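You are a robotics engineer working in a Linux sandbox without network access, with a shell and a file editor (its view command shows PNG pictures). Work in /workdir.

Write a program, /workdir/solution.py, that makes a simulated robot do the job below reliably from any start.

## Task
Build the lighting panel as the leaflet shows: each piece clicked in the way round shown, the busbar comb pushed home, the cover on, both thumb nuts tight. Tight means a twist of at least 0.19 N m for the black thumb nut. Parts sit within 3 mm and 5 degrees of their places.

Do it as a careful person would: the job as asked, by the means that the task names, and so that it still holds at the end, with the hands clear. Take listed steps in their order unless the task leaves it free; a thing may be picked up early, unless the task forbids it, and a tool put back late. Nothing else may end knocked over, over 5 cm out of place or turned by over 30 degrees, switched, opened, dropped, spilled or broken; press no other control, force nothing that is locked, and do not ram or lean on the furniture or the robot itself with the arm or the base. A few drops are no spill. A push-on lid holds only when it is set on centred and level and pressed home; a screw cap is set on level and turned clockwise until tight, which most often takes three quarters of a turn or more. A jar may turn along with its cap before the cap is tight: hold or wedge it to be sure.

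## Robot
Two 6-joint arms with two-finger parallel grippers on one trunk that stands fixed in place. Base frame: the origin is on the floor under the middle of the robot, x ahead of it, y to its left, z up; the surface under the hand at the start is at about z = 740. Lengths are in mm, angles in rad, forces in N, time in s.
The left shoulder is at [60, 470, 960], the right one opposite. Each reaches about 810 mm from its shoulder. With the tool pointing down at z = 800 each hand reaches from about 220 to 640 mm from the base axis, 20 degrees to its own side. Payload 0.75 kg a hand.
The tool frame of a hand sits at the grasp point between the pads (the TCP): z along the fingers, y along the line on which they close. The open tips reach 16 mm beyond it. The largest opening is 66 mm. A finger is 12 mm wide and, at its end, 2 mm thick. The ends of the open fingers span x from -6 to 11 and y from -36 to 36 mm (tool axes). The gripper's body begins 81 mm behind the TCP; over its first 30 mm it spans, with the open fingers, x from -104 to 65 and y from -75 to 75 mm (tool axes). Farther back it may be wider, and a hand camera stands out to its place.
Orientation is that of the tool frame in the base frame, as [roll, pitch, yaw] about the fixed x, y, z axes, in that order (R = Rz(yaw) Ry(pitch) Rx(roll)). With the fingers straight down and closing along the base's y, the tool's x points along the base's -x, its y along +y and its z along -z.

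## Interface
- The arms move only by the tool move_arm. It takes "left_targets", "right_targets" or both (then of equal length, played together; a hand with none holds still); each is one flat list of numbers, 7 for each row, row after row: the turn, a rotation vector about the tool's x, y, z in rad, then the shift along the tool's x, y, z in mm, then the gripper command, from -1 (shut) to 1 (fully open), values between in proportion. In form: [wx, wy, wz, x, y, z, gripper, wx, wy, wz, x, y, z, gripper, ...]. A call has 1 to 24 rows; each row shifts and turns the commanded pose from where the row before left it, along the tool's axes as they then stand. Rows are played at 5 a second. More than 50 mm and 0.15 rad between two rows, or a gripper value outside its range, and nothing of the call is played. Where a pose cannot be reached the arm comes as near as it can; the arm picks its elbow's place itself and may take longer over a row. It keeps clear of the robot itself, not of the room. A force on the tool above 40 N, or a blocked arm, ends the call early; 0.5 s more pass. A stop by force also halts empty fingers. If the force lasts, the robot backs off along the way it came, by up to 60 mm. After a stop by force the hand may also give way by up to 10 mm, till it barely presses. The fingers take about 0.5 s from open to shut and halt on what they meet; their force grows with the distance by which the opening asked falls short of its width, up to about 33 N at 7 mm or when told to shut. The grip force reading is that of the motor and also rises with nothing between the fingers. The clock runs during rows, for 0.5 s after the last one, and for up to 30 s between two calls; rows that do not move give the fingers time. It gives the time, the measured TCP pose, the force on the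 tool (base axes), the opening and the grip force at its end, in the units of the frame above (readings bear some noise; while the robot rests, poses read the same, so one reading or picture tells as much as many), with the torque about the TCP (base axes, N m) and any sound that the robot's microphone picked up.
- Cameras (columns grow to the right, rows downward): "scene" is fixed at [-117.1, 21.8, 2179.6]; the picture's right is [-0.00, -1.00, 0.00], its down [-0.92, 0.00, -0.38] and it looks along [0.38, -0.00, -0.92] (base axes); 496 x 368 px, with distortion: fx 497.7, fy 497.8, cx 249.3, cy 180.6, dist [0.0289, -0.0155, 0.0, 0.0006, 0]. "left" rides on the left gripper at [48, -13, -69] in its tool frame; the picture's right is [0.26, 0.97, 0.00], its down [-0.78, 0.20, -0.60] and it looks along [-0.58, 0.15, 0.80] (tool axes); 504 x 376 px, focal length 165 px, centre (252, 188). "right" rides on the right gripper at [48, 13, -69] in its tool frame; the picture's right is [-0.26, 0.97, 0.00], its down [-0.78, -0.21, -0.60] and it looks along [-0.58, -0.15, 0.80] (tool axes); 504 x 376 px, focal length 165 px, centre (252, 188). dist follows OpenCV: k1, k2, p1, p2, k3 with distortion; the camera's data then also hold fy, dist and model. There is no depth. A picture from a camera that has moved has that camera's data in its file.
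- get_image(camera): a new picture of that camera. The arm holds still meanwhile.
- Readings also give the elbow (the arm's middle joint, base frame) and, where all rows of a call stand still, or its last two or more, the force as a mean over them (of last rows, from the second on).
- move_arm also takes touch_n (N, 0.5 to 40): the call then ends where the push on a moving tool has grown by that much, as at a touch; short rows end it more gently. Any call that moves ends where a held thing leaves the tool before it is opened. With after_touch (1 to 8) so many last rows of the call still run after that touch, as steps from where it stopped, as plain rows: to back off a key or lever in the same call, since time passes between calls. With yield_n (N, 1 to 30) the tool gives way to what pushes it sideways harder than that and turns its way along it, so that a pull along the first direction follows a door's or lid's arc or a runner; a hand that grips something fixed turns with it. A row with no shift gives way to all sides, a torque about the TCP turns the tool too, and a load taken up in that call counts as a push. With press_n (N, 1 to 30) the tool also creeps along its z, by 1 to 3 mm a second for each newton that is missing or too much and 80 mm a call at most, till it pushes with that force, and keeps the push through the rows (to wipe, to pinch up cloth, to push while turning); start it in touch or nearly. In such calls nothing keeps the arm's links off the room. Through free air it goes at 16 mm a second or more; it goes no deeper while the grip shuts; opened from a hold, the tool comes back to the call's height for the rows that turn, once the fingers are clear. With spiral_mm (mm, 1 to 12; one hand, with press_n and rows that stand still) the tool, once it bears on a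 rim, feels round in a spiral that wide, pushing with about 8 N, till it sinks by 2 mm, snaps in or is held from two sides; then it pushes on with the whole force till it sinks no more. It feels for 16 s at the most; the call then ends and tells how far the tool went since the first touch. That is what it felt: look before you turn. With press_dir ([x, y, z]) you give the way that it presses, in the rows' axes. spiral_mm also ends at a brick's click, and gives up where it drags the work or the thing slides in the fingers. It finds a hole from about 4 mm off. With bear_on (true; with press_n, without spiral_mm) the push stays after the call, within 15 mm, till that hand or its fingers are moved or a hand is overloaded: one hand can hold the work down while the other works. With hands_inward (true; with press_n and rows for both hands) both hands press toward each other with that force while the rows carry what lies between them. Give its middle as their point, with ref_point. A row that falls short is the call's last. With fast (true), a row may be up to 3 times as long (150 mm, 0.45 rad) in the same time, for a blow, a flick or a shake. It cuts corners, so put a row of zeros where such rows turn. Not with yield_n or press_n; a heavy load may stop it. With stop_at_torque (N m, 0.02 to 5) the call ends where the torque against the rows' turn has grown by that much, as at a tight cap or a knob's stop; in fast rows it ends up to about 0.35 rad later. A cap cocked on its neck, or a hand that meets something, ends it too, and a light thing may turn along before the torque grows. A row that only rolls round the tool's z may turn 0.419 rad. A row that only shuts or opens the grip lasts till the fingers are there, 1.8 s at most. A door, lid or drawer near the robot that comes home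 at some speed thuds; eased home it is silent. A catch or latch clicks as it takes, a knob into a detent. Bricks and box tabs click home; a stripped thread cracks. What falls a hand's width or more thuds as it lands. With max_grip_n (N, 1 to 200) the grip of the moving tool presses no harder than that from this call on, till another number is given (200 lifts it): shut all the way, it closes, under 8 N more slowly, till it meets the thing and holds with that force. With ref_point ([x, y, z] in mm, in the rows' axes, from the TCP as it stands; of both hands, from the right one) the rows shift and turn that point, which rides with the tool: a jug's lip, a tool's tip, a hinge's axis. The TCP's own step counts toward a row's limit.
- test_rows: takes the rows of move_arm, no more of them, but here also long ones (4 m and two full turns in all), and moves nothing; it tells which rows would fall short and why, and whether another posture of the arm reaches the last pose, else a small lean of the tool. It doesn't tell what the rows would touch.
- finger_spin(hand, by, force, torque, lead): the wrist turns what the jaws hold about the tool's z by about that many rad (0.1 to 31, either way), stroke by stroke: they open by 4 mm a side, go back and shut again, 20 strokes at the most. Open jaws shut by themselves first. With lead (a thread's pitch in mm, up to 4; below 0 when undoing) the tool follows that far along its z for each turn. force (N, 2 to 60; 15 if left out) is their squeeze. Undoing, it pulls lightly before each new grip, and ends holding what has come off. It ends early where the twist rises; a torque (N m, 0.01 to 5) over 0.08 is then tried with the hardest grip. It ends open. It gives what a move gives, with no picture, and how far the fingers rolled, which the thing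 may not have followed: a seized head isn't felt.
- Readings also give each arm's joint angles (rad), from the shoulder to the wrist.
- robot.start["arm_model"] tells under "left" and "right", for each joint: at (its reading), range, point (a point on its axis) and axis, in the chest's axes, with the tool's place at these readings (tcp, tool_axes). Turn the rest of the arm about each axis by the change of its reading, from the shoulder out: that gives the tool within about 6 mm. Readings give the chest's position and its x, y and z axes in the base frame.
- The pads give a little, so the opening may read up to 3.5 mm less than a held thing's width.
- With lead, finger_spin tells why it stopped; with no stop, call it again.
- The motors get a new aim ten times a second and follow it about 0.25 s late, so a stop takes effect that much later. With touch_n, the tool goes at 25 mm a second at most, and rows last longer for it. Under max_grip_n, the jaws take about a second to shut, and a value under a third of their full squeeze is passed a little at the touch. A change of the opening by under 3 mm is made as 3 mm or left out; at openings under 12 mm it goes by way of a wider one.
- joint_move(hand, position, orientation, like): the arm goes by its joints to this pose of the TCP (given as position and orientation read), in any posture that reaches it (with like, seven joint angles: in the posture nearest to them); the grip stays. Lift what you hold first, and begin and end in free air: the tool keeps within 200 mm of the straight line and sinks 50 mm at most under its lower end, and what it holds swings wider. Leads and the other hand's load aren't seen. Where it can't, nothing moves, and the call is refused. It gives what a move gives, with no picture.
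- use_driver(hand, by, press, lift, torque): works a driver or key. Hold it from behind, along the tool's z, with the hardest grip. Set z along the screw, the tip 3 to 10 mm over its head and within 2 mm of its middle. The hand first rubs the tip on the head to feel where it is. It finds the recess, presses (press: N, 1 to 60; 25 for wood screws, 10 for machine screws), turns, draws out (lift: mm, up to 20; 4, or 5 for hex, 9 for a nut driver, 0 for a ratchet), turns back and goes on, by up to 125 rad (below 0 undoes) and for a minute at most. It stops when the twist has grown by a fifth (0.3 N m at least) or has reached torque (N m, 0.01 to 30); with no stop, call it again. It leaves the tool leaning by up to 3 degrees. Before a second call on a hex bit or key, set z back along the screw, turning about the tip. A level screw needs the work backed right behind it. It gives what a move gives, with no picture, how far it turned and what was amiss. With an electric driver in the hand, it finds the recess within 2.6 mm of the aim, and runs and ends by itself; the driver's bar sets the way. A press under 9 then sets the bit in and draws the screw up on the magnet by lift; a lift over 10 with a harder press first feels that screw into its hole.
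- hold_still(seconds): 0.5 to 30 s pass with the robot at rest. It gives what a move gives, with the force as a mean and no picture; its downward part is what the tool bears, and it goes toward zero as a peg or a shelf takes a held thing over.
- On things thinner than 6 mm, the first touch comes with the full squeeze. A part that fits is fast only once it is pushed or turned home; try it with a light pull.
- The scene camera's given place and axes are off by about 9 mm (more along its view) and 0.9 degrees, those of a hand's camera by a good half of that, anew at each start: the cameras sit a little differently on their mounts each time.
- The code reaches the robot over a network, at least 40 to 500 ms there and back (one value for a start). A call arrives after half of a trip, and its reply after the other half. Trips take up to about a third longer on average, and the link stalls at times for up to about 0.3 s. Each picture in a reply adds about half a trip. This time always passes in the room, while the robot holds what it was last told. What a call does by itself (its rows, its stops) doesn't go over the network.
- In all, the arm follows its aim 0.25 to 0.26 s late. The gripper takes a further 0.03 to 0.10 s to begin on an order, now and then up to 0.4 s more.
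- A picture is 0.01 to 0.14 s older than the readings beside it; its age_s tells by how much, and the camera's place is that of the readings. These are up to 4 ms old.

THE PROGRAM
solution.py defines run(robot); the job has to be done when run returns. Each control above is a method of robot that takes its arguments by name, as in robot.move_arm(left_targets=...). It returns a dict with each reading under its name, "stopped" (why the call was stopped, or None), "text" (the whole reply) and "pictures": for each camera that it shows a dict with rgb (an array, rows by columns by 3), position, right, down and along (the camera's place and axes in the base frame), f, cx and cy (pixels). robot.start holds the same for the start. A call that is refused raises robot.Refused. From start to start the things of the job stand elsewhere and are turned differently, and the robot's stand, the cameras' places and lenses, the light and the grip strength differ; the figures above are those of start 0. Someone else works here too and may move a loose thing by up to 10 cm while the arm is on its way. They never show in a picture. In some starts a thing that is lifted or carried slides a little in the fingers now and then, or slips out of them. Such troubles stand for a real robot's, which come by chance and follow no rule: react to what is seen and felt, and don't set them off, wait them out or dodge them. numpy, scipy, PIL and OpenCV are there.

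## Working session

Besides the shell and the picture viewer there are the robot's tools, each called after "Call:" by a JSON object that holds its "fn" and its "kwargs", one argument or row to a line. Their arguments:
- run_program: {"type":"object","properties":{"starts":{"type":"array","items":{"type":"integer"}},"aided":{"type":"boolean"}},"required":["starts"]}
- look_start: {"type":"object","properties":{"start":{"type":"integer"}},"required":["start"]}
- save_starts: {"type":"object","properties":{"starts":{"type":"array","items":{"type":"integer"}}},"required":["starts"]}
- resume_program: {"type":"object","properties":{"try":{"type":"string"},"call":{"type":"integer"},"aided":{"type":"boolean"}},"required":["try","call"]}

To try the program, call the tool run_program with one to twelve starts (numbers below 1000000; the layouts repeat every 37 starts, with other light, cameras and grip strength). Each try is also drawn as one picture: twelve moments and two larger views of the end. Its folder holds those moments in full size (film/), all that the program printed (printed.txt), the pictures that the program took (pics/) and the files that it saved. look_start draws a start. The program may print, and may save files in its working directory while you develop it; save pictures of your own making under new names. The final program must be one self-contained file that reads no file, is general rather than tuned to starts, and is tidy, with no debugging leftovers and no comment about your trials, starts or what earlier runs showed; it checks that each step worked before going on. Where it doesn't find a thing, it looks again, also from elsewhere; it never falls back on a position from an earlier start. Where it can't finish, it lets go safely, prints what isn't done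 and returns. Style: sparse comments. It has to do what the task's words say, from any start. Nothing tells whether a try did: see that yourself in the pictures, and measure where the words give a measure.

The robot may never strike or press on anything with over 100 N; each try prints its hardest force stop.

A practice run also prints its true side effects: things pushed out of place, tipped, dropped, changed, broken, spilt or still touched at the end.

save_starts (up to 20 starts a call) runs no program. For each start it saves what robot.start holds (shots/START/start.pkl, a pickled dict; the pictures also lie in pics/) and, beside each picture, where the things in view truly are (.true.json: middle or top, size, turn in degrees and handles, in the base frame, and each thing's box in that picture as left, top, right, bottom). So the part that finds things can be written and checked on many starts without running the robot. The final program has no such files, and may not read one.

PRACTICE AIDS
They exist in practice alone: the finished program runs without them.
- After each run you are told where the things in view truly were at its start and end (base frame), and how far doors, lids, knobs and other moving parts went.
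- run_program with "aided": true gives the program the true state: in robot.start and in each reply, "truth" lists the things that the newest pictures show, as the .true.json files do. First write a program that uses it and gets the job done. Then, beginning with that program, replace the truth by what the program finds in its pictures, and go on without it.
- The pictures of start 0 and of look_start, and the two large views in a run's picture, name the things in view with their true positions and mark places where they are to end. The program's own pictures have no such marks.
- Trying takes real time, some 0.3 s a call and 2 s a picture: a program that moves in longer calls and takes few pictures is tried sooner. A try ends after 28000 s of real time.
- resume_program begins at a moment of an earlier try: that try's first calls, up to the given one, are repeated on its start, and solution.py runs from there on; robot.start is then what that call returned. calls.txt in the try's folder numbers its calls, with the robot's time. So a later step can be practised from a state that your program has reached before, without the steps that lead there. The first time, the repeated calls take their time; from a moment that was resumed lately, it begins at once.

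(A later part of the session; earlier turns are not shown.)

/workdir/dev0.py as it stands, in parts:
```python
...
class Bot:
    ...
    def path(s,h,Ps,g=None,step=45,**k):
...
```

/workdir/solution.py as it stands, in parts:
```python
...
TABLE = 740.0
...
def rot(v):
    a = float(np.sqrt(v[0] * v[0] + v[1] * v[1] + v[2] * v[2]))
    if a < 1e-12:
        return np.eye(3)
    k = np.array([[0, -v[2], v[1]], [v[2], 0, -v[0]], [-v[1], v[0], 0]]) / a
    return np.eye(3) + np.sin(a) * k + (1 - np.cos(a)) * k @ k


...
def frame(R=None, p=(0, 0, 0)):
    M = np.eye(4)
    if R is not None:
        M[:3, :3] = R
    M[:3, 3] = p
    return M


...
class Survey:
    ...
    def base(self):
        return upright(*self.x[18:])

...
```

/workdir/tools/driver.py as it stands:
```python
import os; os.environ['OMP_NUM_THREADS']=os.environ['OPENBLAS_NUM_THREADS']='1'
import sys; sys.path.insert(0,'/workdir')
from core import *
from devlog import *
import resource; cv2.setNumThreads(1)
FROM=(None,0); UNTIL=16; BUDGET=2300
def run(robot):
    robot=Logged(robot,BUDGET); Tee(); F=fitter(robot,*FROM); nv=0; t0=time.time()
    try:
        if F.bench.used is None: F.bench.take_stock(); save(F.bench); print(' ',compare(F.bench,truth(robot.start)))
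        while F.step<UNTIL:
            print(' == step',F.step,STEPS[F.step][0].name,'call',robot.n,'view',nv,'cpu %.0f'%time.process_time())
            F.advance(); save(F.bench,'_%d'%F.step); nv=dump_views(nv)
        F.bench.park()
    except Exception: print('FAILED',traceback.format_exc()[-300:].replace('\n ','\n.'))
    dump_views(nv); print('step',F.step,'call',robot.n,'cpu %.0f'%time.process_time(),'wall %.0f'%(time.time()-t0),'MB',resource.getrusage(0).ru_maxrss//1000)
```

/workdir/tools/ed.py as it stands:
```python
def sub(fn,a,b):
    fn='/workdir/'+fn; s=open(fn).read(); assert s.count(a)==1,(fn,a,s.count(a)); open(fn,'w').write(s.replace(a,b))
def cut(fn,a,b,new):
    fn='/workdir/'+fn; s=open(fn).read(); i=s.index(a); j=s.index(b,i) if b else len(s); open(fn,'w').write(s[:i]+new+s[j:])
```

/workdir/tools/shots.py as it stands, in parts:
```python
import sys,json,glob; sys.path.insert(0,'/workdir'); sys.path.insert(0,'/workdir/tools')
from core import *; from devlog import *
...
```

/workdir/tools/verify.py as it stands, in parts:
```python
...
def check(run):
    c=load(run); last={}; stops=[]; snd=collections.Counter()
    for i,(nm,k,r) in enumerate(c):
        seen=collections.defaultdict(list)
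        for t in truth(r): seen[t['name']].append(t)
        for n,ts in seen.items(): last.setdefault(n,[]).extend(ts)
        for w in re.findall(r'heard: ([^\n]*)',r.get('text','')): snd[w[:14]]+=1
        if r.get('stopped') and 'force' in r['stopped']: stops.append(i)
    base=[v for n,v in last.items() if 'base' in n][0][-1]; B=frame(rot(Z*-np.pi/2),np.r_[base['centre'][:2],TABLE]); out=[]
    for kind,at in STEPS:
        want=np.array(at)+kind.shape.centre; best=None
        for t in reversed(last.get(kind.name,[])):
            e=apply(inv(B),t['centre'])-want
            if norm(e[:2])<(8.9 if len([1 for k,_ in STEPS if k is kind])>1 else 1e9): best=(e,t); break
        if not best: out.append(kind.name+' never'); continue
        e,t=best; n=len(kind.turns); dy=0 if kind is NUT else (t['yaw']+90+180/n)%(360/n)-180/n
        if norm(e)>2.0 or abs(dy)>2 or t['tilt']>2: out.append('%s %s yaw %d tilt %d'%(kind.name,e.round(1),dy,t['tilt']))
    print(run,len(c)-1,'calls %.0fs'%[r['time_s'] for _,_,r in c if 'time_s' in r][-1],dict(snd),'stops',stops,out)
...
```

Call:
{"fn": "run_program", "kwargs": {
  "starts": [56,57,59,60]
}}

```text
start 56: the program ran to its end; ended at 1969 s after 1147 calls; force stops 0; side effects: none; picture: runs/049_start56/film.png
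truly, at the start (base frame, mm): busbar comb middle [580.0, 115.0, 748.0], turned -43.0 degrees; white panel cover middle [344.0, 412.0, 766.0], turned -90.0 degrees; blue neutral bar middle [516.0, 279.0, 748.0], turned -24.0 degrees; green earth bar middle [566.0, 453.0, 748.0], turned 130.0 degrees; red main switch middle [301.0, -406.0, 758.0], turned -140.0 degrees; black earth leakage trip middle [278.0, 20.0, 758.0], turned -10.0 degrees; green breaker middle [423.0, -196.0, 778.0], turned -108.0 degrees; green breaker middle [503.0, -112.0, 778.0], turned -77.0 degrees; yellow breaker middle [340.0, -259.0, 778.0], turned -114.0 degrees; blue breaker middle [397.0, -98.0, 778.0], turned -84.0 degrees; blue breaker middle [528.0, -171.0, 778.0], turned -93.0 degrees; grey time switch middle [561.0, -283.0, 758.0], turned -137.0 degrees; white blanking piece middle [415.0, -356.0, 749.0], turned 48.0 degrees; black end stop middle [454.0, -262.0, 745.0], turned -111.0 degrees; black thumb nut middle [567.0, -38.0, 748.0], turned 127.0 degrees; black thumb nut middle [491.0, -434.0, 748.0], turned 5.0 degrees
truly, at the end (base frame, mm): white panel cover middle [424.0, 76.0, 790.0], turned -90.0 degrees; red main switch middle [425.0, 165.0, 784.0], turned -90.0 degrees; black earth leakage trip middle [425.0, 129.0, 784.0], turned -90.0 degrees; green breaker middle [425.0, 84.0, 784.0], turned -90.0 degrees; green breaker middle [425.0, 102.0, 784.0], turned -90.0 degrees; yellow breaker middle [425.0, 66.0, 784.0], turned -90.0 degrees; blue breaker middle [425.0, 30.0, 784.0], turned -90.0 degrees; blue breaker middle [425.0, 48.0, 784.0], turned -90.0 degrees; grey time switch middle [425.0, 3.0, 782.0], turned -90.0 degrees; white blanking piece middle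 [425.0, -24.0, 779.0], turned -90.0 degrees; black thumb nut middle [425.0, -54.0, 802.0], turned 32.0 degrees; black thumb nut middle [425.0, 204.0, 802.0], turned -40.0 degrees
The panel is built.

start 57: the program ran to its end; ended at 2602 s after 1303 calls; force stops 0; side effects: none; picture: runs/049_start57/film.png
truly, at the start (base frame, mm): busbar comb middle [271.0, 1.0, 748.0], turned -113.0 degrees; white panel cover middle [408.0, 399.0, 766.0], turned -87.0 degrees; blue neutral bar middle [698.0, 406.0, 748.0], turned -41.0 degrees; green earth bar middle [653.0, 327.0, 748.0], turned -175.0 degrees; red main switch middle [715.0, -325.0, 758.0], turned -103.0 degrees; black earth leakage trip middle [268.0, -182.0, 758.0], turned -99.0 degrees; green breaker middle [310.0, -314.0, 778.0], turned -94.0 degrees; green breaker middle [453.0, -167.0, 778.0], turned -85.0 degrees; yellow breaker middle [294.0, -360.0, 778.0], turned -83.0 degrees; blue breaker middle [368.0, -239.0, 778.0], turned -101.0 degrees; blue breaker middle [525.0, -307.0, 778.0], turned -106.0 degrees; grey time switch middle [602.0, -488.0, 758.0], turned 111.0 degrees; white blanking piece middle [563.0, -204.0, 749.0], turned 153.0 degrees; black end stop middle [467.0, -235.0, 745.0], turned 12.0 degrees; black thumb nut middle [445.0, -470.0, 748.0], turned 62.0 degrees; black thumb nut middle [417.0, -327.0, 748.0], turned 38.0 degrees
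truly, at the end (base frame, mm): white panel cover middle [425.0, 25.0, 790.0], turned -90.0 degrees; red main switch middle [425.0, 115.0, 784.0], turned -90.0 degrees; black earth leakage trip middle [425.0, 79.0, 784.0], turned -90.0 degrees; green breaker middle [425.0, 34.0, 784.0], turned -90.0 degrees; green breaker middle [425.0, 52.0, 784.0], turned -91.0 degrees; yellow breaker middle [425.0, 16.0, 784.0], turned -90.0 degrees; blue breaker middle [425.0, -20.0, 784.0], turned -90.0 degrees; blue breaker middle [425.0, -2.0, 784.0], turned -90.0 degrees; grey time switch middle [425.0, -47.0, 782.0], turned -89.0 degrees; white blanking piece middle [425.0, -74.0, 779.0], turned -90.0 degrees; black thumb nut middle [425.0, 154.0, 802.0], turned -67.0 degrees; black thumb nut middle [425.0, -104.0, 802.0], turned -147.0 degrees
Setback: the black earth leakage trip is not held as was thought.
The panel is built.

start 59: the program ran to its end; ended at 2145 s after 1203 calls; force stops 0; side effects: none; picture: runs/049_start59/film.png
truly, at the start (base frame, mm): busbar comb middle [562.0, -32.0, 748.0], turned 130.0 degrees; white panel cover middle [364.0, 178.0, 766.0], turned -81.0 degrees; blue neutral bar middle [632.0, 153.0, 748.0], turned 29.0 degrees; green earth bar middle [591.0, 287.0, 748.0], turned 57.0 degrees; red main switch middle [369.0, -683.0, 758.0], turned 20.0 degrees; black earth leakage trip middle [288.0, -354.0, 758.0], turned 71.0 degrees; green breaker middle [289.0, -496.0, 778.0], turned -90.0 degrees; green breaker middle [429.0, -405.0, 778.0], turned -100.0 degrees; yellow breaker middle [327.0, -590.0, 778.0], turned -68.0 degrees; blue breaker middle [314.0, -451.0, 778.0], turned -97.0 degrees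; blue breaker middle [403.0, -495.0, 778.0], turned -88.0 degrees; grey time switch middle [570.0, -474.0, 758.0], turned 70.0 degrees; white blanking piece middle [596.0, -272.0, 749.0], turned 165.0 degrees; black end stop middle [701.0, -661.0, 745.0], turned 10.0 degrees; black thumb nut middle [475.0, -587.0, 748.0], turned 45.0 degrees; black thumb nut middle [580.0, -377.0, 748.0], turned 109.0 degrees
truly, at the end (base frame, mm): busbar comb middle [383.0, -174.0, 762.0], turned -90.0 degrees; white panel cover middle [426.0, -175.0, 790.0], turned -90.0 degrees; blue neutral bar middle [495.0, -117.0, 756.0], turned -90.0 degrees; green earth bar middle [495.0, -233.0, 756.0], turned -90.0 degrees; red main switch middle [425.0, -85.0, 784.0], turned -90.0 degrees; black earth leakage trip middle [425.0, -121.0, 784.0], turned -90.0 degrees; green breaker middle [425.0, -148.0, 784.0], turned -90.0 degrees; green breaker middle [425.0, -166.0, 784.0], turned -90.0 degrees; yellow breaker middle [425.0, -184.0, 784.0], turned -90.0 degrees; blue breaker middle [425.0, -220.0, 784.0], turned -90.0 degrees; blue breaker middle [425.0, -202.0, 784.0], turned -90.0 degrees; grey time switch middle [425.0, -247.0, 782.0], turned -90.0 degrees; white blanking piece middle [425.0, -274.0, 779.0], turned -90.0 degrees; black thumb nut middle [425.0, -46.0, 802.0], turned 150.0 degrees; black thumb nut middle [425.0, -304.0, 802.0], turned 156.0 degrees
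Setback: the busbar comb is not as it was.
Setback: the busbar comb is not as it was.
Setback: the busbar comb is not as it was.
The panel is built.

start 60: the program ran to its end; ended at 2628 s after 1294 calls; force stops 0; side effects: none; picture: runs/049_start60/film.png
truly, at the start (base frame, mm): busbar comb middle [265.0, 240.0, 748.0], turned -75.0 degrees; white panel cover middle [383.0, 567.0, 766.0], turned 90.0 degrees; blue neutral bar middle [607.0, 449.0, 748.0], turned -59.0 degrees; green earth bar middle [656.0, 573.0, 748.0], turned 84.0 degrees; red main switch middle [705.0, -172.0, 758.0], turned -114.0 degrees; black earth leakage trip middle [273.0, 65.0, 758.0], turned 141.0 degrees; green breaker middle [431.0, -50.0, 778.0], turned -78.0 degrees; green breaker middle [413.0, 18.0, 778.0], turned -100.0 degrees; yellow breaker middle [322.0, -135.0, 778.0], turned -93.0 degrees; blue breaker middle [319.0, -49.0, 778.0], turned -96.0 degrees; blue breaker middle [472.0, -134.0, 778.0], turned -111.0 degrees; grey time switch middle [583.0, -55.0, 758.0], turned 137.0 degrees; white blanking piece middle [600.0, 85.0, 749.0], turned 133.0 degrees; black end stop middle [507.0, 42.0, 758.0], turned -34.0 degrees; black thumb nut middle [403.0, -291.0, 748.0], turned 133.0 degrees; black thumb nut middle [491.0, -239.0, 748.0], turned 91.0 degrees
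truly, at the end (base frame, mm): white panel cover middle [426.0, 225.0, 790.0], turned -90.0 degrees; red main switch middle [425.0, 315.0, 784.0], turned -90.0 degrees; black earth leakage trip middle [425.0, 279.0, 784.0], turned -90.0 degrees; green breaker middle [425.0, 234.0, 784.0], turned -90.0 degrees; green breaker middle [425.0, 252.0, 784.0], turned -90.0 degrees; yellow breaker middle [425.0, 216.0, 784.0], turned -90.0 degrees; blue breaker middle [425.0, 198.0, 784.0], turned -90.0 degrees; blue breaker middle [425.0, 180.0, 784.0], turned -90.0 degrees; grey time switch middle [425.0, 153.0, 782.0], turned -90.0 degrees; white blanking piece middle [425.0, 126.0, 779.0], turned 90.0 degrees; black thumb nut middle [425.0, 96.0, 802.0], turned 29.0 degrees; black thumb nut middle [425.0, 354.0, 802.0], turned 2.0 degrees
Setback: the blue neutral bar is not as it was.
Setback: the white blanking piece is not held as was thought.
Setback: the white blanking piece is not held as was thought.
The panel is built.
```

View /workdir/runs/049_start60/film.png

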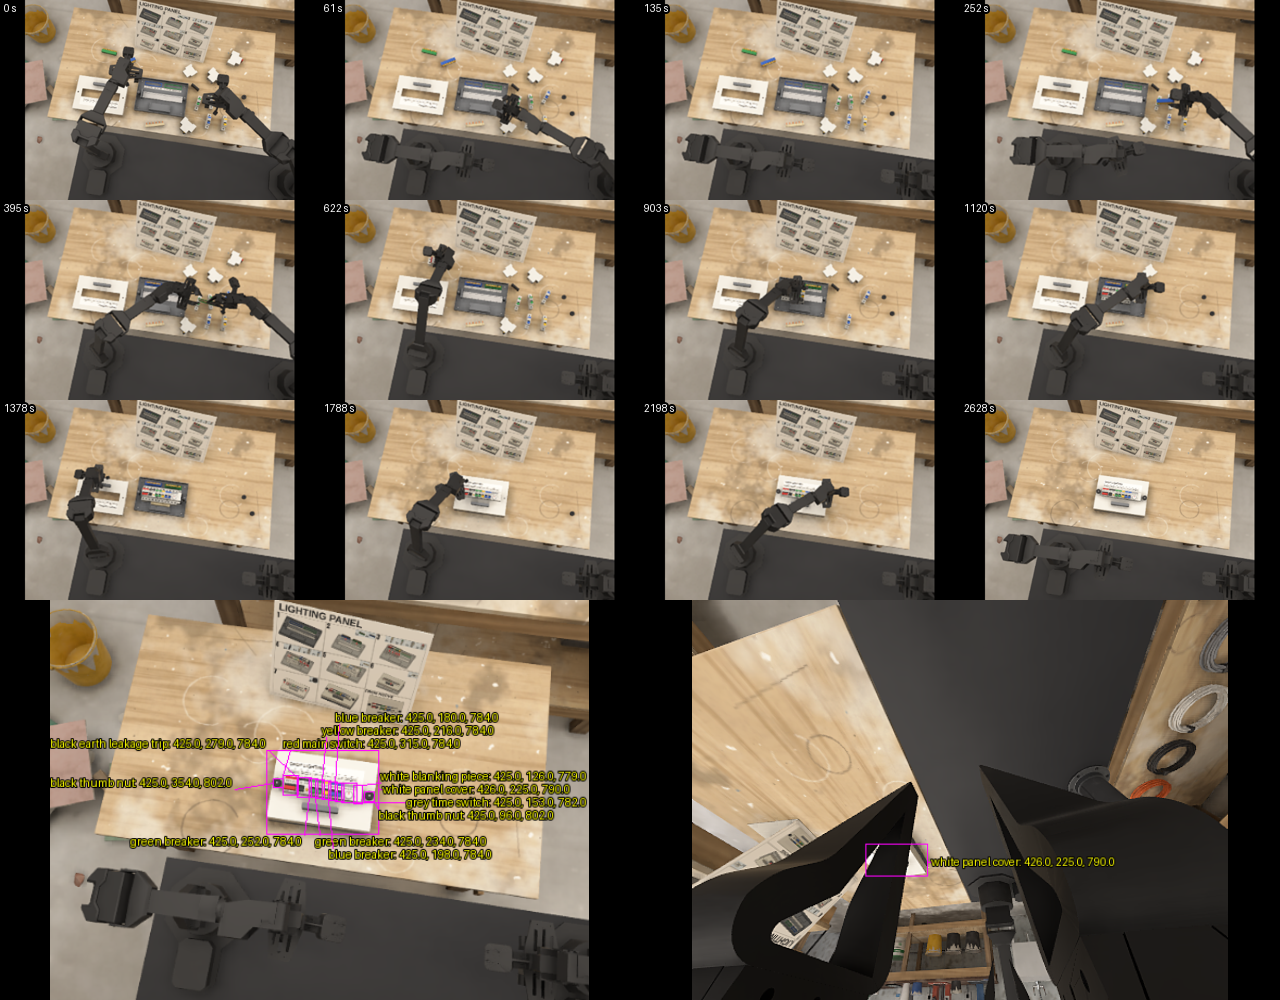

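```bash
cd /workdir; ls runs/049_start60/film; grep -c . runs/049_start60/calls.txt; tail -5 runs/049_start60/calls.txt | cut -c1-200; cp final.py final_049.py
```

```text
00_0s.png
01_61s.png
02_135s.png
03_252s.png
04_395s.png
05_622s.png
06_903s.png
07_1120s.png
08_1378s.png
09_1788s.png
10_2198s.png
11_2628s.png
1294
1290 2618.4 s move_arm
1291 2620.0 s move_arm
1292 2622.5 s move_arm
1293 2622.9 s get_image
1294 2628.2 s move_arm
```

```bash
cd /workdir; cp tools/driver.py solution.py; python - <<'E'
import sys; sys.path.insert(0,'/workdir/tools')
from ed import *
sub('tools/verify.py',"base=[v for n,v in last.items() if 'base' in n][0][-1]; B=frame(rot(Z*-np.pi/2),np.r_[base['centre'][:2],TABLE]); out=[]",
"m=np.array(last['red main switch'][-1]['centre'][:2])-(0,90); B=frame(rot(Z*-np.pi/2),np.r_[np.round((m-25)/50)*50+25,TABLE]); out=[]")
E
export OMP_NUM_THREADS=1 OPENBLAS_NUM_THREADS=1; python tools/verify.py 047
```

```text
047_start11 1318 calls 2609s {'snap': 12} stops [] ['white panel cover [-1.  -1.   2.2] yaw 0 tilt 0']
047_start12 1307 calls 2346s {'snap': 12} stops [] ['white panel cover [-1.   0.   2.2] yaw 0 tilt 0']
047_start13 1229 calls 2584s {'snap': 12} stops [] ['white panel cover [1.  1.  2.2] yaw 0 tilt 0', 'black thumb nut [0.4 0.  0.5] yaw 0 tilt 180']
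047_start14 607 calls 1421s {'snap': 12} stops [] ['busbar comb [ 65.  -45.    2.8] yaw 2 tilt 104', 'white panel cover [-309.   -47.   -21.8] yaw -2 tilt 0', 'black thumb nut never', 'black thumb nut never']
047_start15 1179 calls 2308s {'snap': 12} stops [] ['white panel cover [0.  0.  2.2] yaw 0 tilt 0']
047_start29 296 calls 737s {'snap': 1} stops [] ['blue neutral bar [-550.     0.    -0.1] yaw 0 tilt 0', 'green earth bar [-437.  -180.   175.9] yaw -13 tilt 41', 'red main switch [-21.    2.  -25.4] yaw -15 tilt 90', 'black earth leakage trip [-350.  -151.   -25.4] yaw 99 tilt 90', 'green breaker never', 'green breaker never', 'yellow breaker [-145.  -145.    -5.4] yaw -6 tilt 0', 'blue breaker never', 'blue breaker never', 'grey time switch [-296.   171.   -23.5] yaw -166 tilt 90', 'white blanking piece [-213.   192.   -30.1] yaw 68 tilt 90', 'black end stop [-453.  121.  -18.] yaw -33 tilt 90', 'busbar comb [-783.   -33.   -14.2] yaw -136 tilt 0', 'white panel cover [-986.   174.   -21.8] yaw -160 tilt 0', 'black thumb nut never', 'black thumb nut never']
047_start5 1493 calls 2588s {'snap': 13, 'pop': 1} stops [] ['white panel cover [-1.   0.   2.2] yaw 0 tilt 0']
047_start8 1342 calls 2764s {'snap': 13, 'pop': 1} stops [] ['white panel cover [1.  0.  2.2] yaw 0 tilt 0']
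```

Call:
{"fn": "run_program", "kwargs": {
  "starts": [29,13,14,0,1,2,3,6],
  "aided": true
}}

```text
start 29: the program ran to its end; ended at 2527 s after 1388 calls; force stops 0; side effects: none; picture: runs/050_start29/film.png
truly, at the start (base frame, mm): busbar comb middle [400.0, 408.0, 748.0], turned 134.0 degrees; white panel cover middle [649.0, 611.0, 766.0], turned 110.0 degrees; blue neutral bar middle [638.0, 186.0, 748.0], turned 86.0 degrees; green earth bar middle [633.0, 362.0, 748.0], turned -76.0 degrees; red main switch middle [477.0, -264.0, 758.0], turned -105.0 degrees; black earth leakage trip middle [324.0, 29.0, 758.0], turned 9.0 degrees; green breaker middle [351.0, -156.0, 778.0], turned -89.0 degrees; green breaker middle [477.0, -77.0, 778.0], turned -84.0 degrees; yellow breaker middle [330.0, -239.0, 778.0], turned -96.0 degrees; blue breaker middle [436.0, -15.0, 778.0], turned -84.0 degrees; blue breaker middle [516.0, -154.0, 778.0], turned -93.0 degrees; grey time switch middle [646.0, -151.0, 758.0], turned 104.0 degrees; white blanking piece middle [667.0, -261.0, 749.0], turned -22.0 degrees; black end stop middle [596.0, -35.0, 745.0], turned 57.0 degrees; black thumb nut middle [649.0, 48.0, 748.0], turned 39.0 degrees; black thumb nut middle [496.0, -360.0, 748.0], turned 0.0 degrees
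truly, at the end (base frame, mm): white panel cover middle [475.0, 175.0, 790.0], turned -90.0 degrees; red main switch middle [475.0, 265.0, 784.0], turned -90.0 degrees; black earth leakage trip middle [475.0, 229.0, 784.0], turned -90.0 degrees; green breaker middle [475.0, 202.0, 784.0], turned -90.0 degrees; green breaker middle [475.0, 184.0, 784.0], turned -90.0 degrees; yellow breaker middle [475.0, 166.0, 784.0], turned -90.0 degrees; blue breaker middle [475.0, 148.0, 784.0], turned -90.0 degrees; blue breaker middle [475.0, 130.0, 784.0], turned -90.0 degrees; grey time switch middle [475.0, 103.0, 782.0], turned -90.0 degrees; white blanking piece middle [475.0, 76.0, 779.0], turned -90.0 degrees; black thumb nut middle [475.0, 304.0, 802.0], turned 105.0 degrees; black thumb nut middle [475.0, 46.0, 802.0], turned 169.0 degrees
Setback: the red main switch is not as it was.
Setback: the blue breaker is not held as was thought.
Setback: the blue breaker is not held as was thought.
step 16 call 1388 cpu 134 wall 1324 MB 466

start 13: the program ran to its end; ended at 3063 s after 1569 calls; force stops 0; side effects: none; picture: runs/050_start13/film.png
truly, at the start (base frame, mm): busbar comb middle [304.0, 46.0, 748.0], turned 22.0 degrees; white panel cover middle [439.0, 395.0, 766.0], turned -101.0 degrees; blue neutral bar middle [637.0, 154.0, 748.0], turned -77.0 degrees; green earth bar middle [633.0, 320.0, 748.0], turned -26.0 degrees; red main switch middle [623.0, -89.0, 758.0], turned 83.0 degrees; black earth leakage trip middle [365.0, -125.0, 758.0], turned -54.0 degrees; green breaker middle [375.0, -266.0, 778.0], turned -80.0 degrees; green breaker middle [477.0, -163.0, 778.0], turned -93.0 degrees; yellow breaker middle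 [347.0, -307.0, 778.0], turned -92.0 degrees; blue breaker middle [400.0, -202.0, 778.0], turned -87.0 degrees; blue breaker middle [485.0, -295.0, 778.0], turned -80.0 degrees; grey time switch middle [593.0, -197.0, 758.0], turned -92.0 degrees; white blanking piece middle [721.0, -305.0, 749.0], turned -44.0 degrees; black end stop middle [406.0, -432.0, 745.0], turned 14.0 degrees; black thumb nut middle [421.0, -352.0, 748.0], turned -33.0 degrees; black thumb nut middle [513.0, -247.0, 748.0], turned 111.0 degrees
truly, at the end (base frame, mm): white panel cover middle [474.0, 76.0, 790.0], turned -90.0 degrees; red main switch middle [475.0, 165.0, 784.0], turned -90.0 degrees; black earth leakage trip middle [475.0, 129.0, 784.0], turned -90.0 degrees; green breaker middle [475.0, 84.0, 784.0], turned -90.0 degrees; green breaker middle [475.0, 102.0, 784.0], turned -90.0 degrees; yellow breaker middle [475.0, 66.0, 784.0], turned -90.0 degrees; blue breaker middle [475.0, 30.0, 784.0], turned -90.0 degrees; blue breaker middle [475.0, 48.0, 784.0], turned -90.0 degrees; grey time switch middle [475.0, 3.0, 782.0], turned -89.0 degrees; white blanking piece middle [475.0, -24.0, 779.0], turned -89.0 degrees; black thumb nut middle [475.0, -54.0, 802.0], turned 103.0 degrees; black thumb nut middle [475.0, 204.0, 802.0], turned -58.0 degrees; leaflet middle [825.0, 143.0, 873.0], turned -86.0 degrees
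Setback: the red main switch slipped.
Setback: the black earth leakage trip slipped.
Setback: the fingers missed the black thumb nut.
Setback: the nut did not get tight.
Setback: the right arm was stopped: out of reach.
Setback: the right arm was stopped: out of reach.
Setback: the right arm was stopped: out of reach.
Setback: the right arm was stopped: out of reach.
FAILED  recent call last):
. File "solution.py", line 13, in run
.   F.advance(); save(F.bench,'_%d'%F.step); nv=dump_views(nv)
.   ~~~~~~~~~^^
. File "/workdir/core.py", line 2482, in advance
.   raise Trouble('the %s could not be fitted' % kind.name)
core.Trouble: the black thumb nut could not be fitted

step 15 call 1569 cpu 183 wall 1535 MB 466

start 14: the program ran to its end; ended at 2196 s after 1181 calls; force stops 0; side effects: none; picture: runs/050_start14/film.png
truly, at the start (base frame, mm): busbar comb middle [244.0, 21.0, 748.0], turned 73.0 degrees; white panel cover middle [328.0, 284.0, 766.0], turned -92.0 degrees; blue neutral bar middle [554.0, 246.0, 748.0], turned 148.0 degrees; green earth bar middle [501.0, 384.0, 748.0], turned 22.0 degrees; red main switch middle [373.0, -514.0, 758.0], turned -5.0 degrees; black earth leakage trip middle [385.0, -289.0, 758.0], turned -88.0 degrees; green breaker middle [246.0, -363.0, 778.0], turned -79.0 degrees; green breaker middle [439.0, -222.0, 778.0], turned -88.0 degrees; yellow breaker middle [352.0, -410.0, 778.0], turned -97.0 degrees; blue breaker middle [244.0, -286.0, 778.0], turned -74.0 degrees; blue breaker middle [400.0, -354.0, 778.0], turned -95.0 degrees; grey time switch middle [517.0, -120.0, 758.0], turned -130.0 degrees; white blanking piece middle [607.0, -290.0, 749.0], turned -79.0 degrees; black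 end stop middle [633.0, -370.0, 745.0], turned -123.0 degrees; black thumb nut middle [544.0, -369.0, 748.0], turned -50.0 degrees; black thumb nut middle [468.0, -296.0, 748.0], turned 42.0 degrees
truly, at the end (base frame, mm): white panel cover middle [374.0, -24.0, 790.0], turned -90.0 degrees; red main switch middle [375.0, 65.0, 784.0], turned -90.0 degrees; black earth leakage trip middle [375.0, 29.0, 784.0], turned -90.0 degrees; green breaker middle [375.0, -16.0, 784.0], turned -90.0 degrees; green breaker middle [375.0, 2.0, 784.0], turned -90.0 degrees; yellow breaker middle [375.0, -34.0, 784.0], turned -90.0 degrees; blue breaker middle [375.0, -70.0, 784.0], turned -90.0 degrees; blue breaker middle [375.0, -52.0, 784.0], turned -90.0 degrees; grey time switch middle [375.0, -97.0, 782.0], turned -90.0 degrees; white blanking piece middle [375.0, -124.0, 779.0], turned 90.0 degrees; black thumb nut middle [375.0, 104.0, 802.0], turned 78.0 degrees; black thumb nut middle [375.0, -154.0, 802.0], turned -38.0 degrees
step 16 call 1181 cpu 125 wall 1105 MB 464

start 0: the program ran to its end; ended at 2633 s after 1472 calls; force stops 0; side effects: none; picture: runs/050_start0/film.png
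truly, at the start (base frame, mm): busbar comb middle [332.0, 77.0, 748.0], turned 89.0 degrees; white panel cover middle [408.0, 410.0, 766.0], turned -91.0 degrees; blue neutral bar middle [574.0, 322.0, 748.0], turned -150.0 degrees; green earth bar middle [698.0, 419.0, 748.0], turned -154.0 degrees; red main switch middle [504.0, -431.0, 758.0], turned 16.0 degrees; black earth leakage trip middle [407.0, -116.0, 758.0], turned -13.0 degrees; green breaker middle [367.0, -265.0, 778.0], turned -91.0 degrees; green breaker middle [597.0, -148.0, 778.0], turned -80.0 degrees; yellow breaker middle [398.0, -327.0, 778.0], turned -68.0 degrees; blue breaker middle [334.0, -210.0, 778.0], turned -81.0 degrees; blue breaker middle [521.0, -268.0, 778.0], turned -107.0 degrees; grey time switch middle [634.0, -293.0, 758.0], turned -170.0 degrees; white blanking piece middle [320.0, -61.0, 749.0], turned -166.0 degrees; black end stop middle [636.0, -68.0, 745.0], turned -52.0 degrees; black thumb nut middle [766.0, -360.0, 748.0], turned 75.0 degrees; black thumb nut middle [555.0, -335.0, 748.0], turned 175.0 degrees
truly, at the end (base frame, mm): white panel cover middle [475.0, 74.0, 790.0], turned -90.0 degrees; red main switch middle [475.0, 165.0, 784.0], turned -90.0 degrees; black earth leakage trip middle [475.0, 129.0, 784.0], turned -90.0 degrees; green breaker middle [475.0, 102.0, 784.0], turned -90.0 degrees; green breaker middle [475.0, 84.0, 784.0], turned -90.0 degrees; yellow breaker middle [475.0, 66.0, 784.0], turned -90.0 degrees; blue breaker middle [475.0, 30.0, 784.0], turned -90.0 degrees; blue breaker middle [475.0, 48.0, 784.0], turned -90.0 degrees; grey time switch middle [475.0, 3.0, 782.0], turned -90.0 degrees; white blanking piece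 middle [475.0, -24.0, 779.0], turned -90.0 degrees; black thumb nut middle [475.0, -54.0, 802.0], turned 166.0 degrees; black thumb nut middle [475.0, 204.0, 802.0], turned 167.0 degrees
Setback: the white blanking piece is not held as was thought.
step 16 call 1472 cpu 149 wall 1319 MB 464

start 1: the program ran to its end; ended at 2442 s after 1419 calls; force stops 0; side effects: none; picture: runs/050_start1/film.png
truly, at the start (base frame, mm): busbar comb middle [287.0, 54.0, 748.0], turned -98.0 degrees; white panel cover middle [357.0, 440.0, 766.0], turned 91.0 degrees; blue neutral bar middle [564.0, 581.0, 748.0], turned 64.0 degrees; green earth bar middle [697.0, 365.0, 748.0], turned 134.0 degrees; red main switch middle [557.0, -158.0, 758.0], turned -10.0 degrees; black earth leakage trip middle [277.0, 204.0, 758.0], turned 171.0 degrees; green breaker middle [327.0, -190.0, 778.0], turned -93.0 degrees; green breaker middle [431.0, -82.0, 778.0], turned -76.0 degrees; yellow breaker middle [340.0, -274.0, 778.0], turned -102.0 degrees; blue breaker middle [316.0, -128.0, 778.0], turned -80.0 degrees; blue breaker middle [442.0, -232.0, 778.0], turned -99.0 degrees; grey time switch middle [405.0, -362.0, 758.0], turned 116.0 degrees; white blanking piece middle [587.0, -384.0, 749.0], turned 47.0 degrees; black end stop middle [576.0, 97.0, 745.0], turned 23.0 degrees; black thumb nut middle [340.0, -79.0, 748.0], turned 8.0 degrees; black thumb nut middle [259.0, -266.0, 748.0], turned -69.0 degrees
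truly, at the end (base frame, mm): white panel cover middle [425.0, 125.0, 790.0], turned -90.0 degrees; red main switch middle [425.0, 215.0, 784.0], turned -90.0 degrees; black earth leakage trip middle [425.0, 179.0, 784.0], turned -90.0 degrees; green breaker middle [425.0, 134.0, 784.0], turned -90.0 degrees; green breaker middle [425.0, 152.0, 784.0], turned -90.0 degrees; yellow breaker middle [425.0, 116.0, 784.0], turned -90.0 degrees; blue breaker middle [425.0, 98.0, 784.0], turned -90.0 degrees; blue breaker middle [425.0, 80.0, 784.0], turned -90.0 degrees; grey time switch middle [425.0, 53.0, 782.0], turned -90.0 degrees; white blanking piece middle [425.0, 26.0, 779.0], turned -90.0 degrees; black thumb nut middle [425.0, 254.0, 802.0], turned -62.0 degrees; black thumb nut middle [425.0, -4.0, 802.0], turned -132.0 degrees
Setback: the black earth leakage trip slipped.
Setback: the comb did not go home.
Setback: the fingers missed the busbar comb.
Setback: the busbar comb is not held as was thought.
Setback: the fingers missed the black thumb nut.
step 16 call 1419 cpu 160 wall 1291 MB 484

start 2: the program ran to its end; ended at 2637 s after 1426 calls; force stops 0; side effects: none; picture: runs/050_start2/film.png
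truly, at the start (base frame, mm): busbar comb middle [279.0, 20.0, 748.0], turned 77.0 degrees; white panel cover middle [391.0, 489.0, 766.0], turned -89.0 degrees; blue neutral bar middle [724.0, 515.0, 748.0], turned 78.0 degrees; green earth bar middle [601.0, 327.0, 748.0], turned 102.0 degrees; red main switch middle [576.0, -67.0, 758.0], turned -77.0 degrees; black earth leakage trip middle [330.0, -104.0, 778.0], turned -93.0 degrees; green breaker middle [317.0, -206.0, 778.0], turned -104.0 degrees; green breaker middle [456.0, -101.0, 778.0], turned -93.0 degrees; yellow breaker middle [382.0, -293.0, 778.0], turned -81.0 degrees; blue breaker middle [414.0, -54.0, 778.0], turned -96.0 degrees; blue breaker middle [441.0, -224.0, 778.0], turned -95.0 degrees; grey time switch middle [585.0, 58.0, 758.0], turned -154.0 degrees; white blanking piece middle [608.0, -368.0, 749.0], turned 170.0 degrees; black end stop middle [556.0, -270.0, 745.0], turned -34.0 degrees; black thumb nut middle [677.0, -219.0, 748.0], turned 21.0 degrees; black thumb nut middle [283.0, -349.0, 748.0], turned 66.0 degrees
truly, at the end (base frame, mm): white panel cover middle [424.0, 126.0, 790.0], turned -90.0 degrees; red main switch middle [425.0, 215.0, 784.0], turned -90.0 degrees; black earth leakage trip middle [425.0, 179.0, 784.0], turned -90.0 degrees; green breaker middle [425.0, 152.0, 784.0], turned -90.0 degrees; green breaker middle [425.0, 134.0, 784.0], turned -90.0 degrees; yellow breaker middle [425.0, 116.0, 784.0], turned -90.0 degrees; blue breaker middle [425.0, 98.0, 784.0], turned -90.0 degrees; blue breaker middle [425.0, 80.0, 784.0], turned -90.0 degrees; grey time switch middle [425.0, 53.0, 782.0], turned -90.0 degrees; white blanking piece middle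 [425.0, 26.0, 779.0], turned -90.0 degrees; black thumb nut middle [425.0, -4.0, 802.0], turned 51.0 degrees; black thumb nut middle [425.0, 254.0, 802.0], turned -103.0 degrees
Setback: the green breaker slipped.
step 16 call 1426 cpu 150 wall 1372 MB 436

start 3: the program ran to its end; ended at 363 s after 149 calls; force stops 0; side effects: none; picture: runs/050_start3/film.png
truly, at the start (base frame, mm): busbar comb middle [261.0, 43.0, 748.0], turned 89.0 degrees; white panel cover middle [411.0, 541.0, 766.0], turned 6.0 degrees; blue neutral bar middle [320.0, 327.0, 748.0], turned -60.0 degrees; green earth bar middle [707.0, 422.0, 748.0], turned -88.0 degrees; red main switch middle [572.0, -200.0, 758.0], turned 112.0 degrees; black earth leakage trip middle [520.0, -374.0, 758.0], turned 28.0 degrees; green breaker middle [435.0, -131.0, 778.0], turned -88.0 degrees; green breaker middle [420.0, -78.0, 778.0], turned -106.0 degrees; yellow breaker middle [338.0, -249.0, 778.0], turned -77.0 degrees; blue breaker middle [320.0, -150.0, 778.0], turned -100.0 degrees; blue breaker middle [422.0, -181.0, 778.0], turned -73.0 degrees; grey time switch middle [603.0, -18.0, 758.0], turned 1.0 degrees; white blanking piece middle [707.0, -284.0, 749.0], turned -36.0 degrees; black end stop middle [323.0, -71.0, 745.0], turned 26.0 degrees; black thumb nut middle [533.0, -102.0, 748.0], turned 122.0 degrees; black thumb nut middle [437.0, -253.0, 748.0], turned 153.0 degrees
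truly, at the end (base frame, mm): busbar comb middle [261.0, 43.0, 748.0], turned 89.0 degrees; white panel cover middle [411.0, 541.0, 766.0], turned 6.0 degrees; blue neutral bar middle [495.0, 183.0, 756.0], turned -90.0 degrees; green earth bar middle [728.0, 424.0, 748.0], turned -87.0 degrees; red main switch middle [572.0, -200.0, 758.0], turned 112.0 degrees; black earth leakage trip middle [520.0, -374.0, 758.0], turned 28.0 degrees; green breaker middle [435.0, -131.0, 778.0], turned -88.0 degrees; green breaker middle [420.0, -78.0, 778.0], turned -106.0 degrees; yellow breaker middle [338.0, -249.0, 778.0], turned -77.0 degrees; blue breaker middle [320.0, -150.0, 778.0], turned -100.0 degrees; blue breaker middle [422.0, -181.0, 778.0], turned -73.0 degrees; grey time switch middle [603.0, -18.0, 758.0], turned 1.0 degrees; white blanking piece middle [707.0, -284.0, 749.0], turned -36.0 degrees; black end stop middle [323.0, -71.0, 745.0], turned 26.0 degrees; black thumb nut middle [533.0, -102.0, 748.0], turned 122.0 degrees; black thumb nut middle [437.0, -253.0, 748.0], turned 153.0 degrees
Setback: found no way to bring the green earth bar.
Setback: found no way to bring the green earth bar.
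Setback: found no way to bring the green earth bar.
FAILED  recent call last):
. File "solution.py", line 13, in run
.   F.advance(); save(F.bench,'_%d'%F.step); nv=dump_views(nv)
.   ~~~~~~~~~^^
. File "/workdir/core.py", line 2482, in advance
.   raise Trouble('the %s could not be fitted' % kind.name)
core.Trouble: the green earth bar could not be fitted

step 1 call 149 cpu 45 wall 231 MB 461

start 6: the program ran to its end; ended at 2571 s after 711 calls; force stops 0; side effects: none; picture: runs/050_start6/film.png
truly, at the start (base frame, mm): busbar comb middle [580.0, 85.0, 748.0], turned 110.0 degrees; white panel cover middle [411.0, 467.0, 766.0], turned 83.0 degrees; blue neutral bar middle [583.0, 395.0, 748.0], turned -31.0 degrees; green earth bar middle [690.0, 445.0, 748.0], turned -154.0 degrees; red main switch middle [479.0, -265.0, 778.0], turned -79.0 degrees; black earth leakage trip middle [455.0, -366.0, 758.0], turned -81.0 degrees; green breaker middle [340.0, -194.0, 778.0], turned -85.0 degrees; green breaker middle [450.0, -114.0, 778.0], turned -85.0 degrees; yellow breaker middle [312.0, -254.0, 778.0], turned -93.0 degrees; blue breaker middle [351.0, -103.0, 778.0], turned -97.0 degrees; blue breaker middle [463.0, -200.0, 778.0], turned -106.0 degrees; grey time switch middle [572.0, -99.0, 758.0], turned -53.0 degrees; white blanking piece middle [265.0, -333.0, 749.0], turned 67.0 degrees; black end stop middle [663.0, -304.0, 745.0], turned 84.0 degrees; black thumb nut middle [369.0, -325.0, 748.0], turned -138.0 degrees; black thumb nut middle [695.0, -171.0, 748.0], turned -137.0 degrees
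truly, at the end (base frame, mm): busbar comb middle [580.0, 85.0, 748.0], turned 110.0 degrees; white panel cover middle [411.0, 467.0, 766.0], turned 83.0 degrees; blue neutral bar middle [495.0, 183.0, 756.0], turned -90.0 degrees; green earth bar middle [495.0, 67.0, 756.0], turned 90.0 degrees; red main switch middle [425.0, 215.0, 784.0], turned -90.0 degrees; black earth leakage trip middle [634.0, 193.0, 758.0], turned 180.0 degrees; green breaker middle [340.0, -194.0, 778.0], turned -85.0 degrees; green breaker middle [450.0, -114.0, 778.0], turned -85.0 degrees; yellow breaker middle [312.0, -254.0, 778.0], turned -93.0 degrees; blue breaker middle [351.0, -103.0, 778.0], turned -97.0 degrees; blue breaker middle [463.0, -200.0, 778.0], turned -106.0 degrees; grey time switch middle [572.0, -99.0, 758.0], turned -53.0 degrees; white blanking piece middle [265.0, -333.0, 749.0], turned 67.0 degrees; black end stop middle [663.0, -304.0, 745.0], turned 84.0 degrees; black thumb nut middle [369.0, -325.0, 748.0], turned -138.0 degrees; black thumb nut middle [695.0, -171.0, 748.0], turned -137.0 degrees
Setback: the black earth leakage trip slipped.
Setback: the fingers missed the black earth leakage trip.
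Setback: the fingers missed the black earth leakage trip.
Setback: the fingers missed the black earth leakage trip.
Setback: the fingers missed the black earth leakage trip.
Setback: the fingers missed the black earth leakage trip.
Setback: the fingers missed the black earth leakage trip.
Setback: the black earth leakage trip slipped.
Setback: the black earth leakage trip was not found.
FAILED all last):
. File "solution.py", line 13, in run
.   F.advance(); save(F.bench,'_%d'%F.step); nv=dump_views(nv)
.   ~~~~~~~~~^^
. File "/workdir/core.py", line 2482, in advance
.   raise Trouble('the %s could not be fitted' % kind.name)
core.Trouble: the black earth leakage trip could not be fitted

step 3 call 711 cpu 806 wall 1775 MB 620
```

```bash
cd /workdir; grep -n "step 15" -A200 runs/050_start13/log.txt | awk '!/stroke/ || (++n%12==0)' | cut -c1-150 | head -90
```

```text
533: == step 15 black thumb nut call 1148 view 110 cpu 155
534-  takeR fitR 157 cost 2.64 call 1148 tilt 5.0 room 67.68
535-   look 0.67 [521.6   0.7   0.6   1. ] [ 0.3 -1.6 -0.3 -0.  -0.  -0.1] inf
536-   near [ 1.   0.2  0.2 -0.4 -0.3  0.4] [0. 0. 0. 0. 0. 0.]
537-   in width 0.0 25.6
538-   forget black thumb nut [ 427.9 -350.6  748.6]
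539-  trouble at call 1157
540-Setback: the fingers missed the black thumb nut.
541-  takeR fitR 147 cost 2.65 call 1188 tilt 5.0 room 58.4
542-   look 0.68 [542.1   0.7   0.7   1. ] [ 0.1  1.9 -0.4  0.  -0.   0. ] inf
543-   near [ 0.   0.8  0.3 -0.4 -0.1  1. ] [0. 0. 0. 0. 0. 0.]
544-   in width 23.0 25.6
545-   held 0.62 0.65 0.62 [ 0.   0.2 -0.9  0.1 -0.   0. ] 23.0 inf
546-  fitR 260 cost 2.18 call 1199 tilt 5.4 room 18.1
547-   held 0.62 0.67 0.67 [ 0.   0.1 -0.3 -1.8 -0.1  0. ] 23.0 inf
548-   panel 0.63 [ 1.1 -0.1 -1.   0.1 -0.1  0. ] miss [ 0.1 -1.6 37.6 -0.3 -2.3  0.5]
549-   hover [ 0  0 26] [-0.  -0.6 25.5 -0.6 -0.8  0.9]
550-   held 0.66 0.68 0.66 [ 0.   0.1 -0.1 -0.   0.  -0. ] 23.0 inf
551-   panel 0.6 [ 1.1  0.  -1.5  0.  -0.  -0. ] miss [ 0.1 -0.5 25.9 -0.6 -0.8  0.9]
552-   hover [ 0.   0.  17.5] [-0.6  0.9 17.3  0.2 -0.3  0.5]
553-   nudged [ 0.3 -0.1 13.   0.2 -0.2  0.4]
554-   bear 1.5 [0. 0. 8.] [ 0.5 -0.6  6.2 -0.5 -0.6  0.4] [-7.1 -5.3  3. ]
555-   bear 1.5 [0.  0.  1.2] [ 0.5 -0.5  6.1 -0.3 -0.6  0.4] [-5.  -4.2 10.6]
556-   bear 1.5 [ 0.5 -0.5  1.1] [ 0.5 -0.5  6.2 -0.3 -0.4  0.3] [ 2.5  2.5 11.2]
568-   stroke 11 [ 8.6  9.9 10.2] 23.3 [-1.1 -0.6  0.5]
580-   stroke 23 [ 8.2 11.1 12.1] 23.2 [-0.5 -0.3 -0.2]
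592-   stroke 35 [ 8.2  9.9 11.6] 23.2 [-1.  -1.4 -0.6]
597-  trouble at call 1488
598-Setback: the nut did not get tight.
599-  takeR fitR 156 cost 5.88 call 1488 tilt 5.0 room 17.67
600-   look 0.61 [467.1   0.7   0.5   1. ] [-0.3 -1.7 -2.9 -3.3  1.4  0.5] inf
601-   near [-0.4  0.6 -0.3 -0.4 -0.1 -0.1] [0. 0. 0. 0. 0. 0.]
602-   in width 24.4 25.6
610-   stroke 7 [22.  35.2 38.1] 23.2 [-0.5 -1.1 -2.2]
612-  trouble at call 1566
613-Setback: the right arm was stopped: out of reach.
614-  trouble at call 1567
615-Setback: the right arm was stopped: out of reach.
616-  trouble at call 1568
617-Setback: the right arm was stopped: out of reach.
618-  trouble at call 1569
619-Setback: the right arm was stopped: out of reach.
620-FAILED  recent call last):
621-. File "solution.py", line 13, in run
622-.   F.advance(); save(F.bench,'_%d'%F.step); nv=dump_views(nv)
623-.   ~~~~~~~~~^^
624-. File "/workdir/core.py", line 2482, in advance
625-.   raise Trouble('the %s could not be fitted' % kind.name)
626-core.Trouble: the black thumb nut could not be fitted
627-
628:step 15 call 1569 cpu 183 wall 1535 MB 466
```

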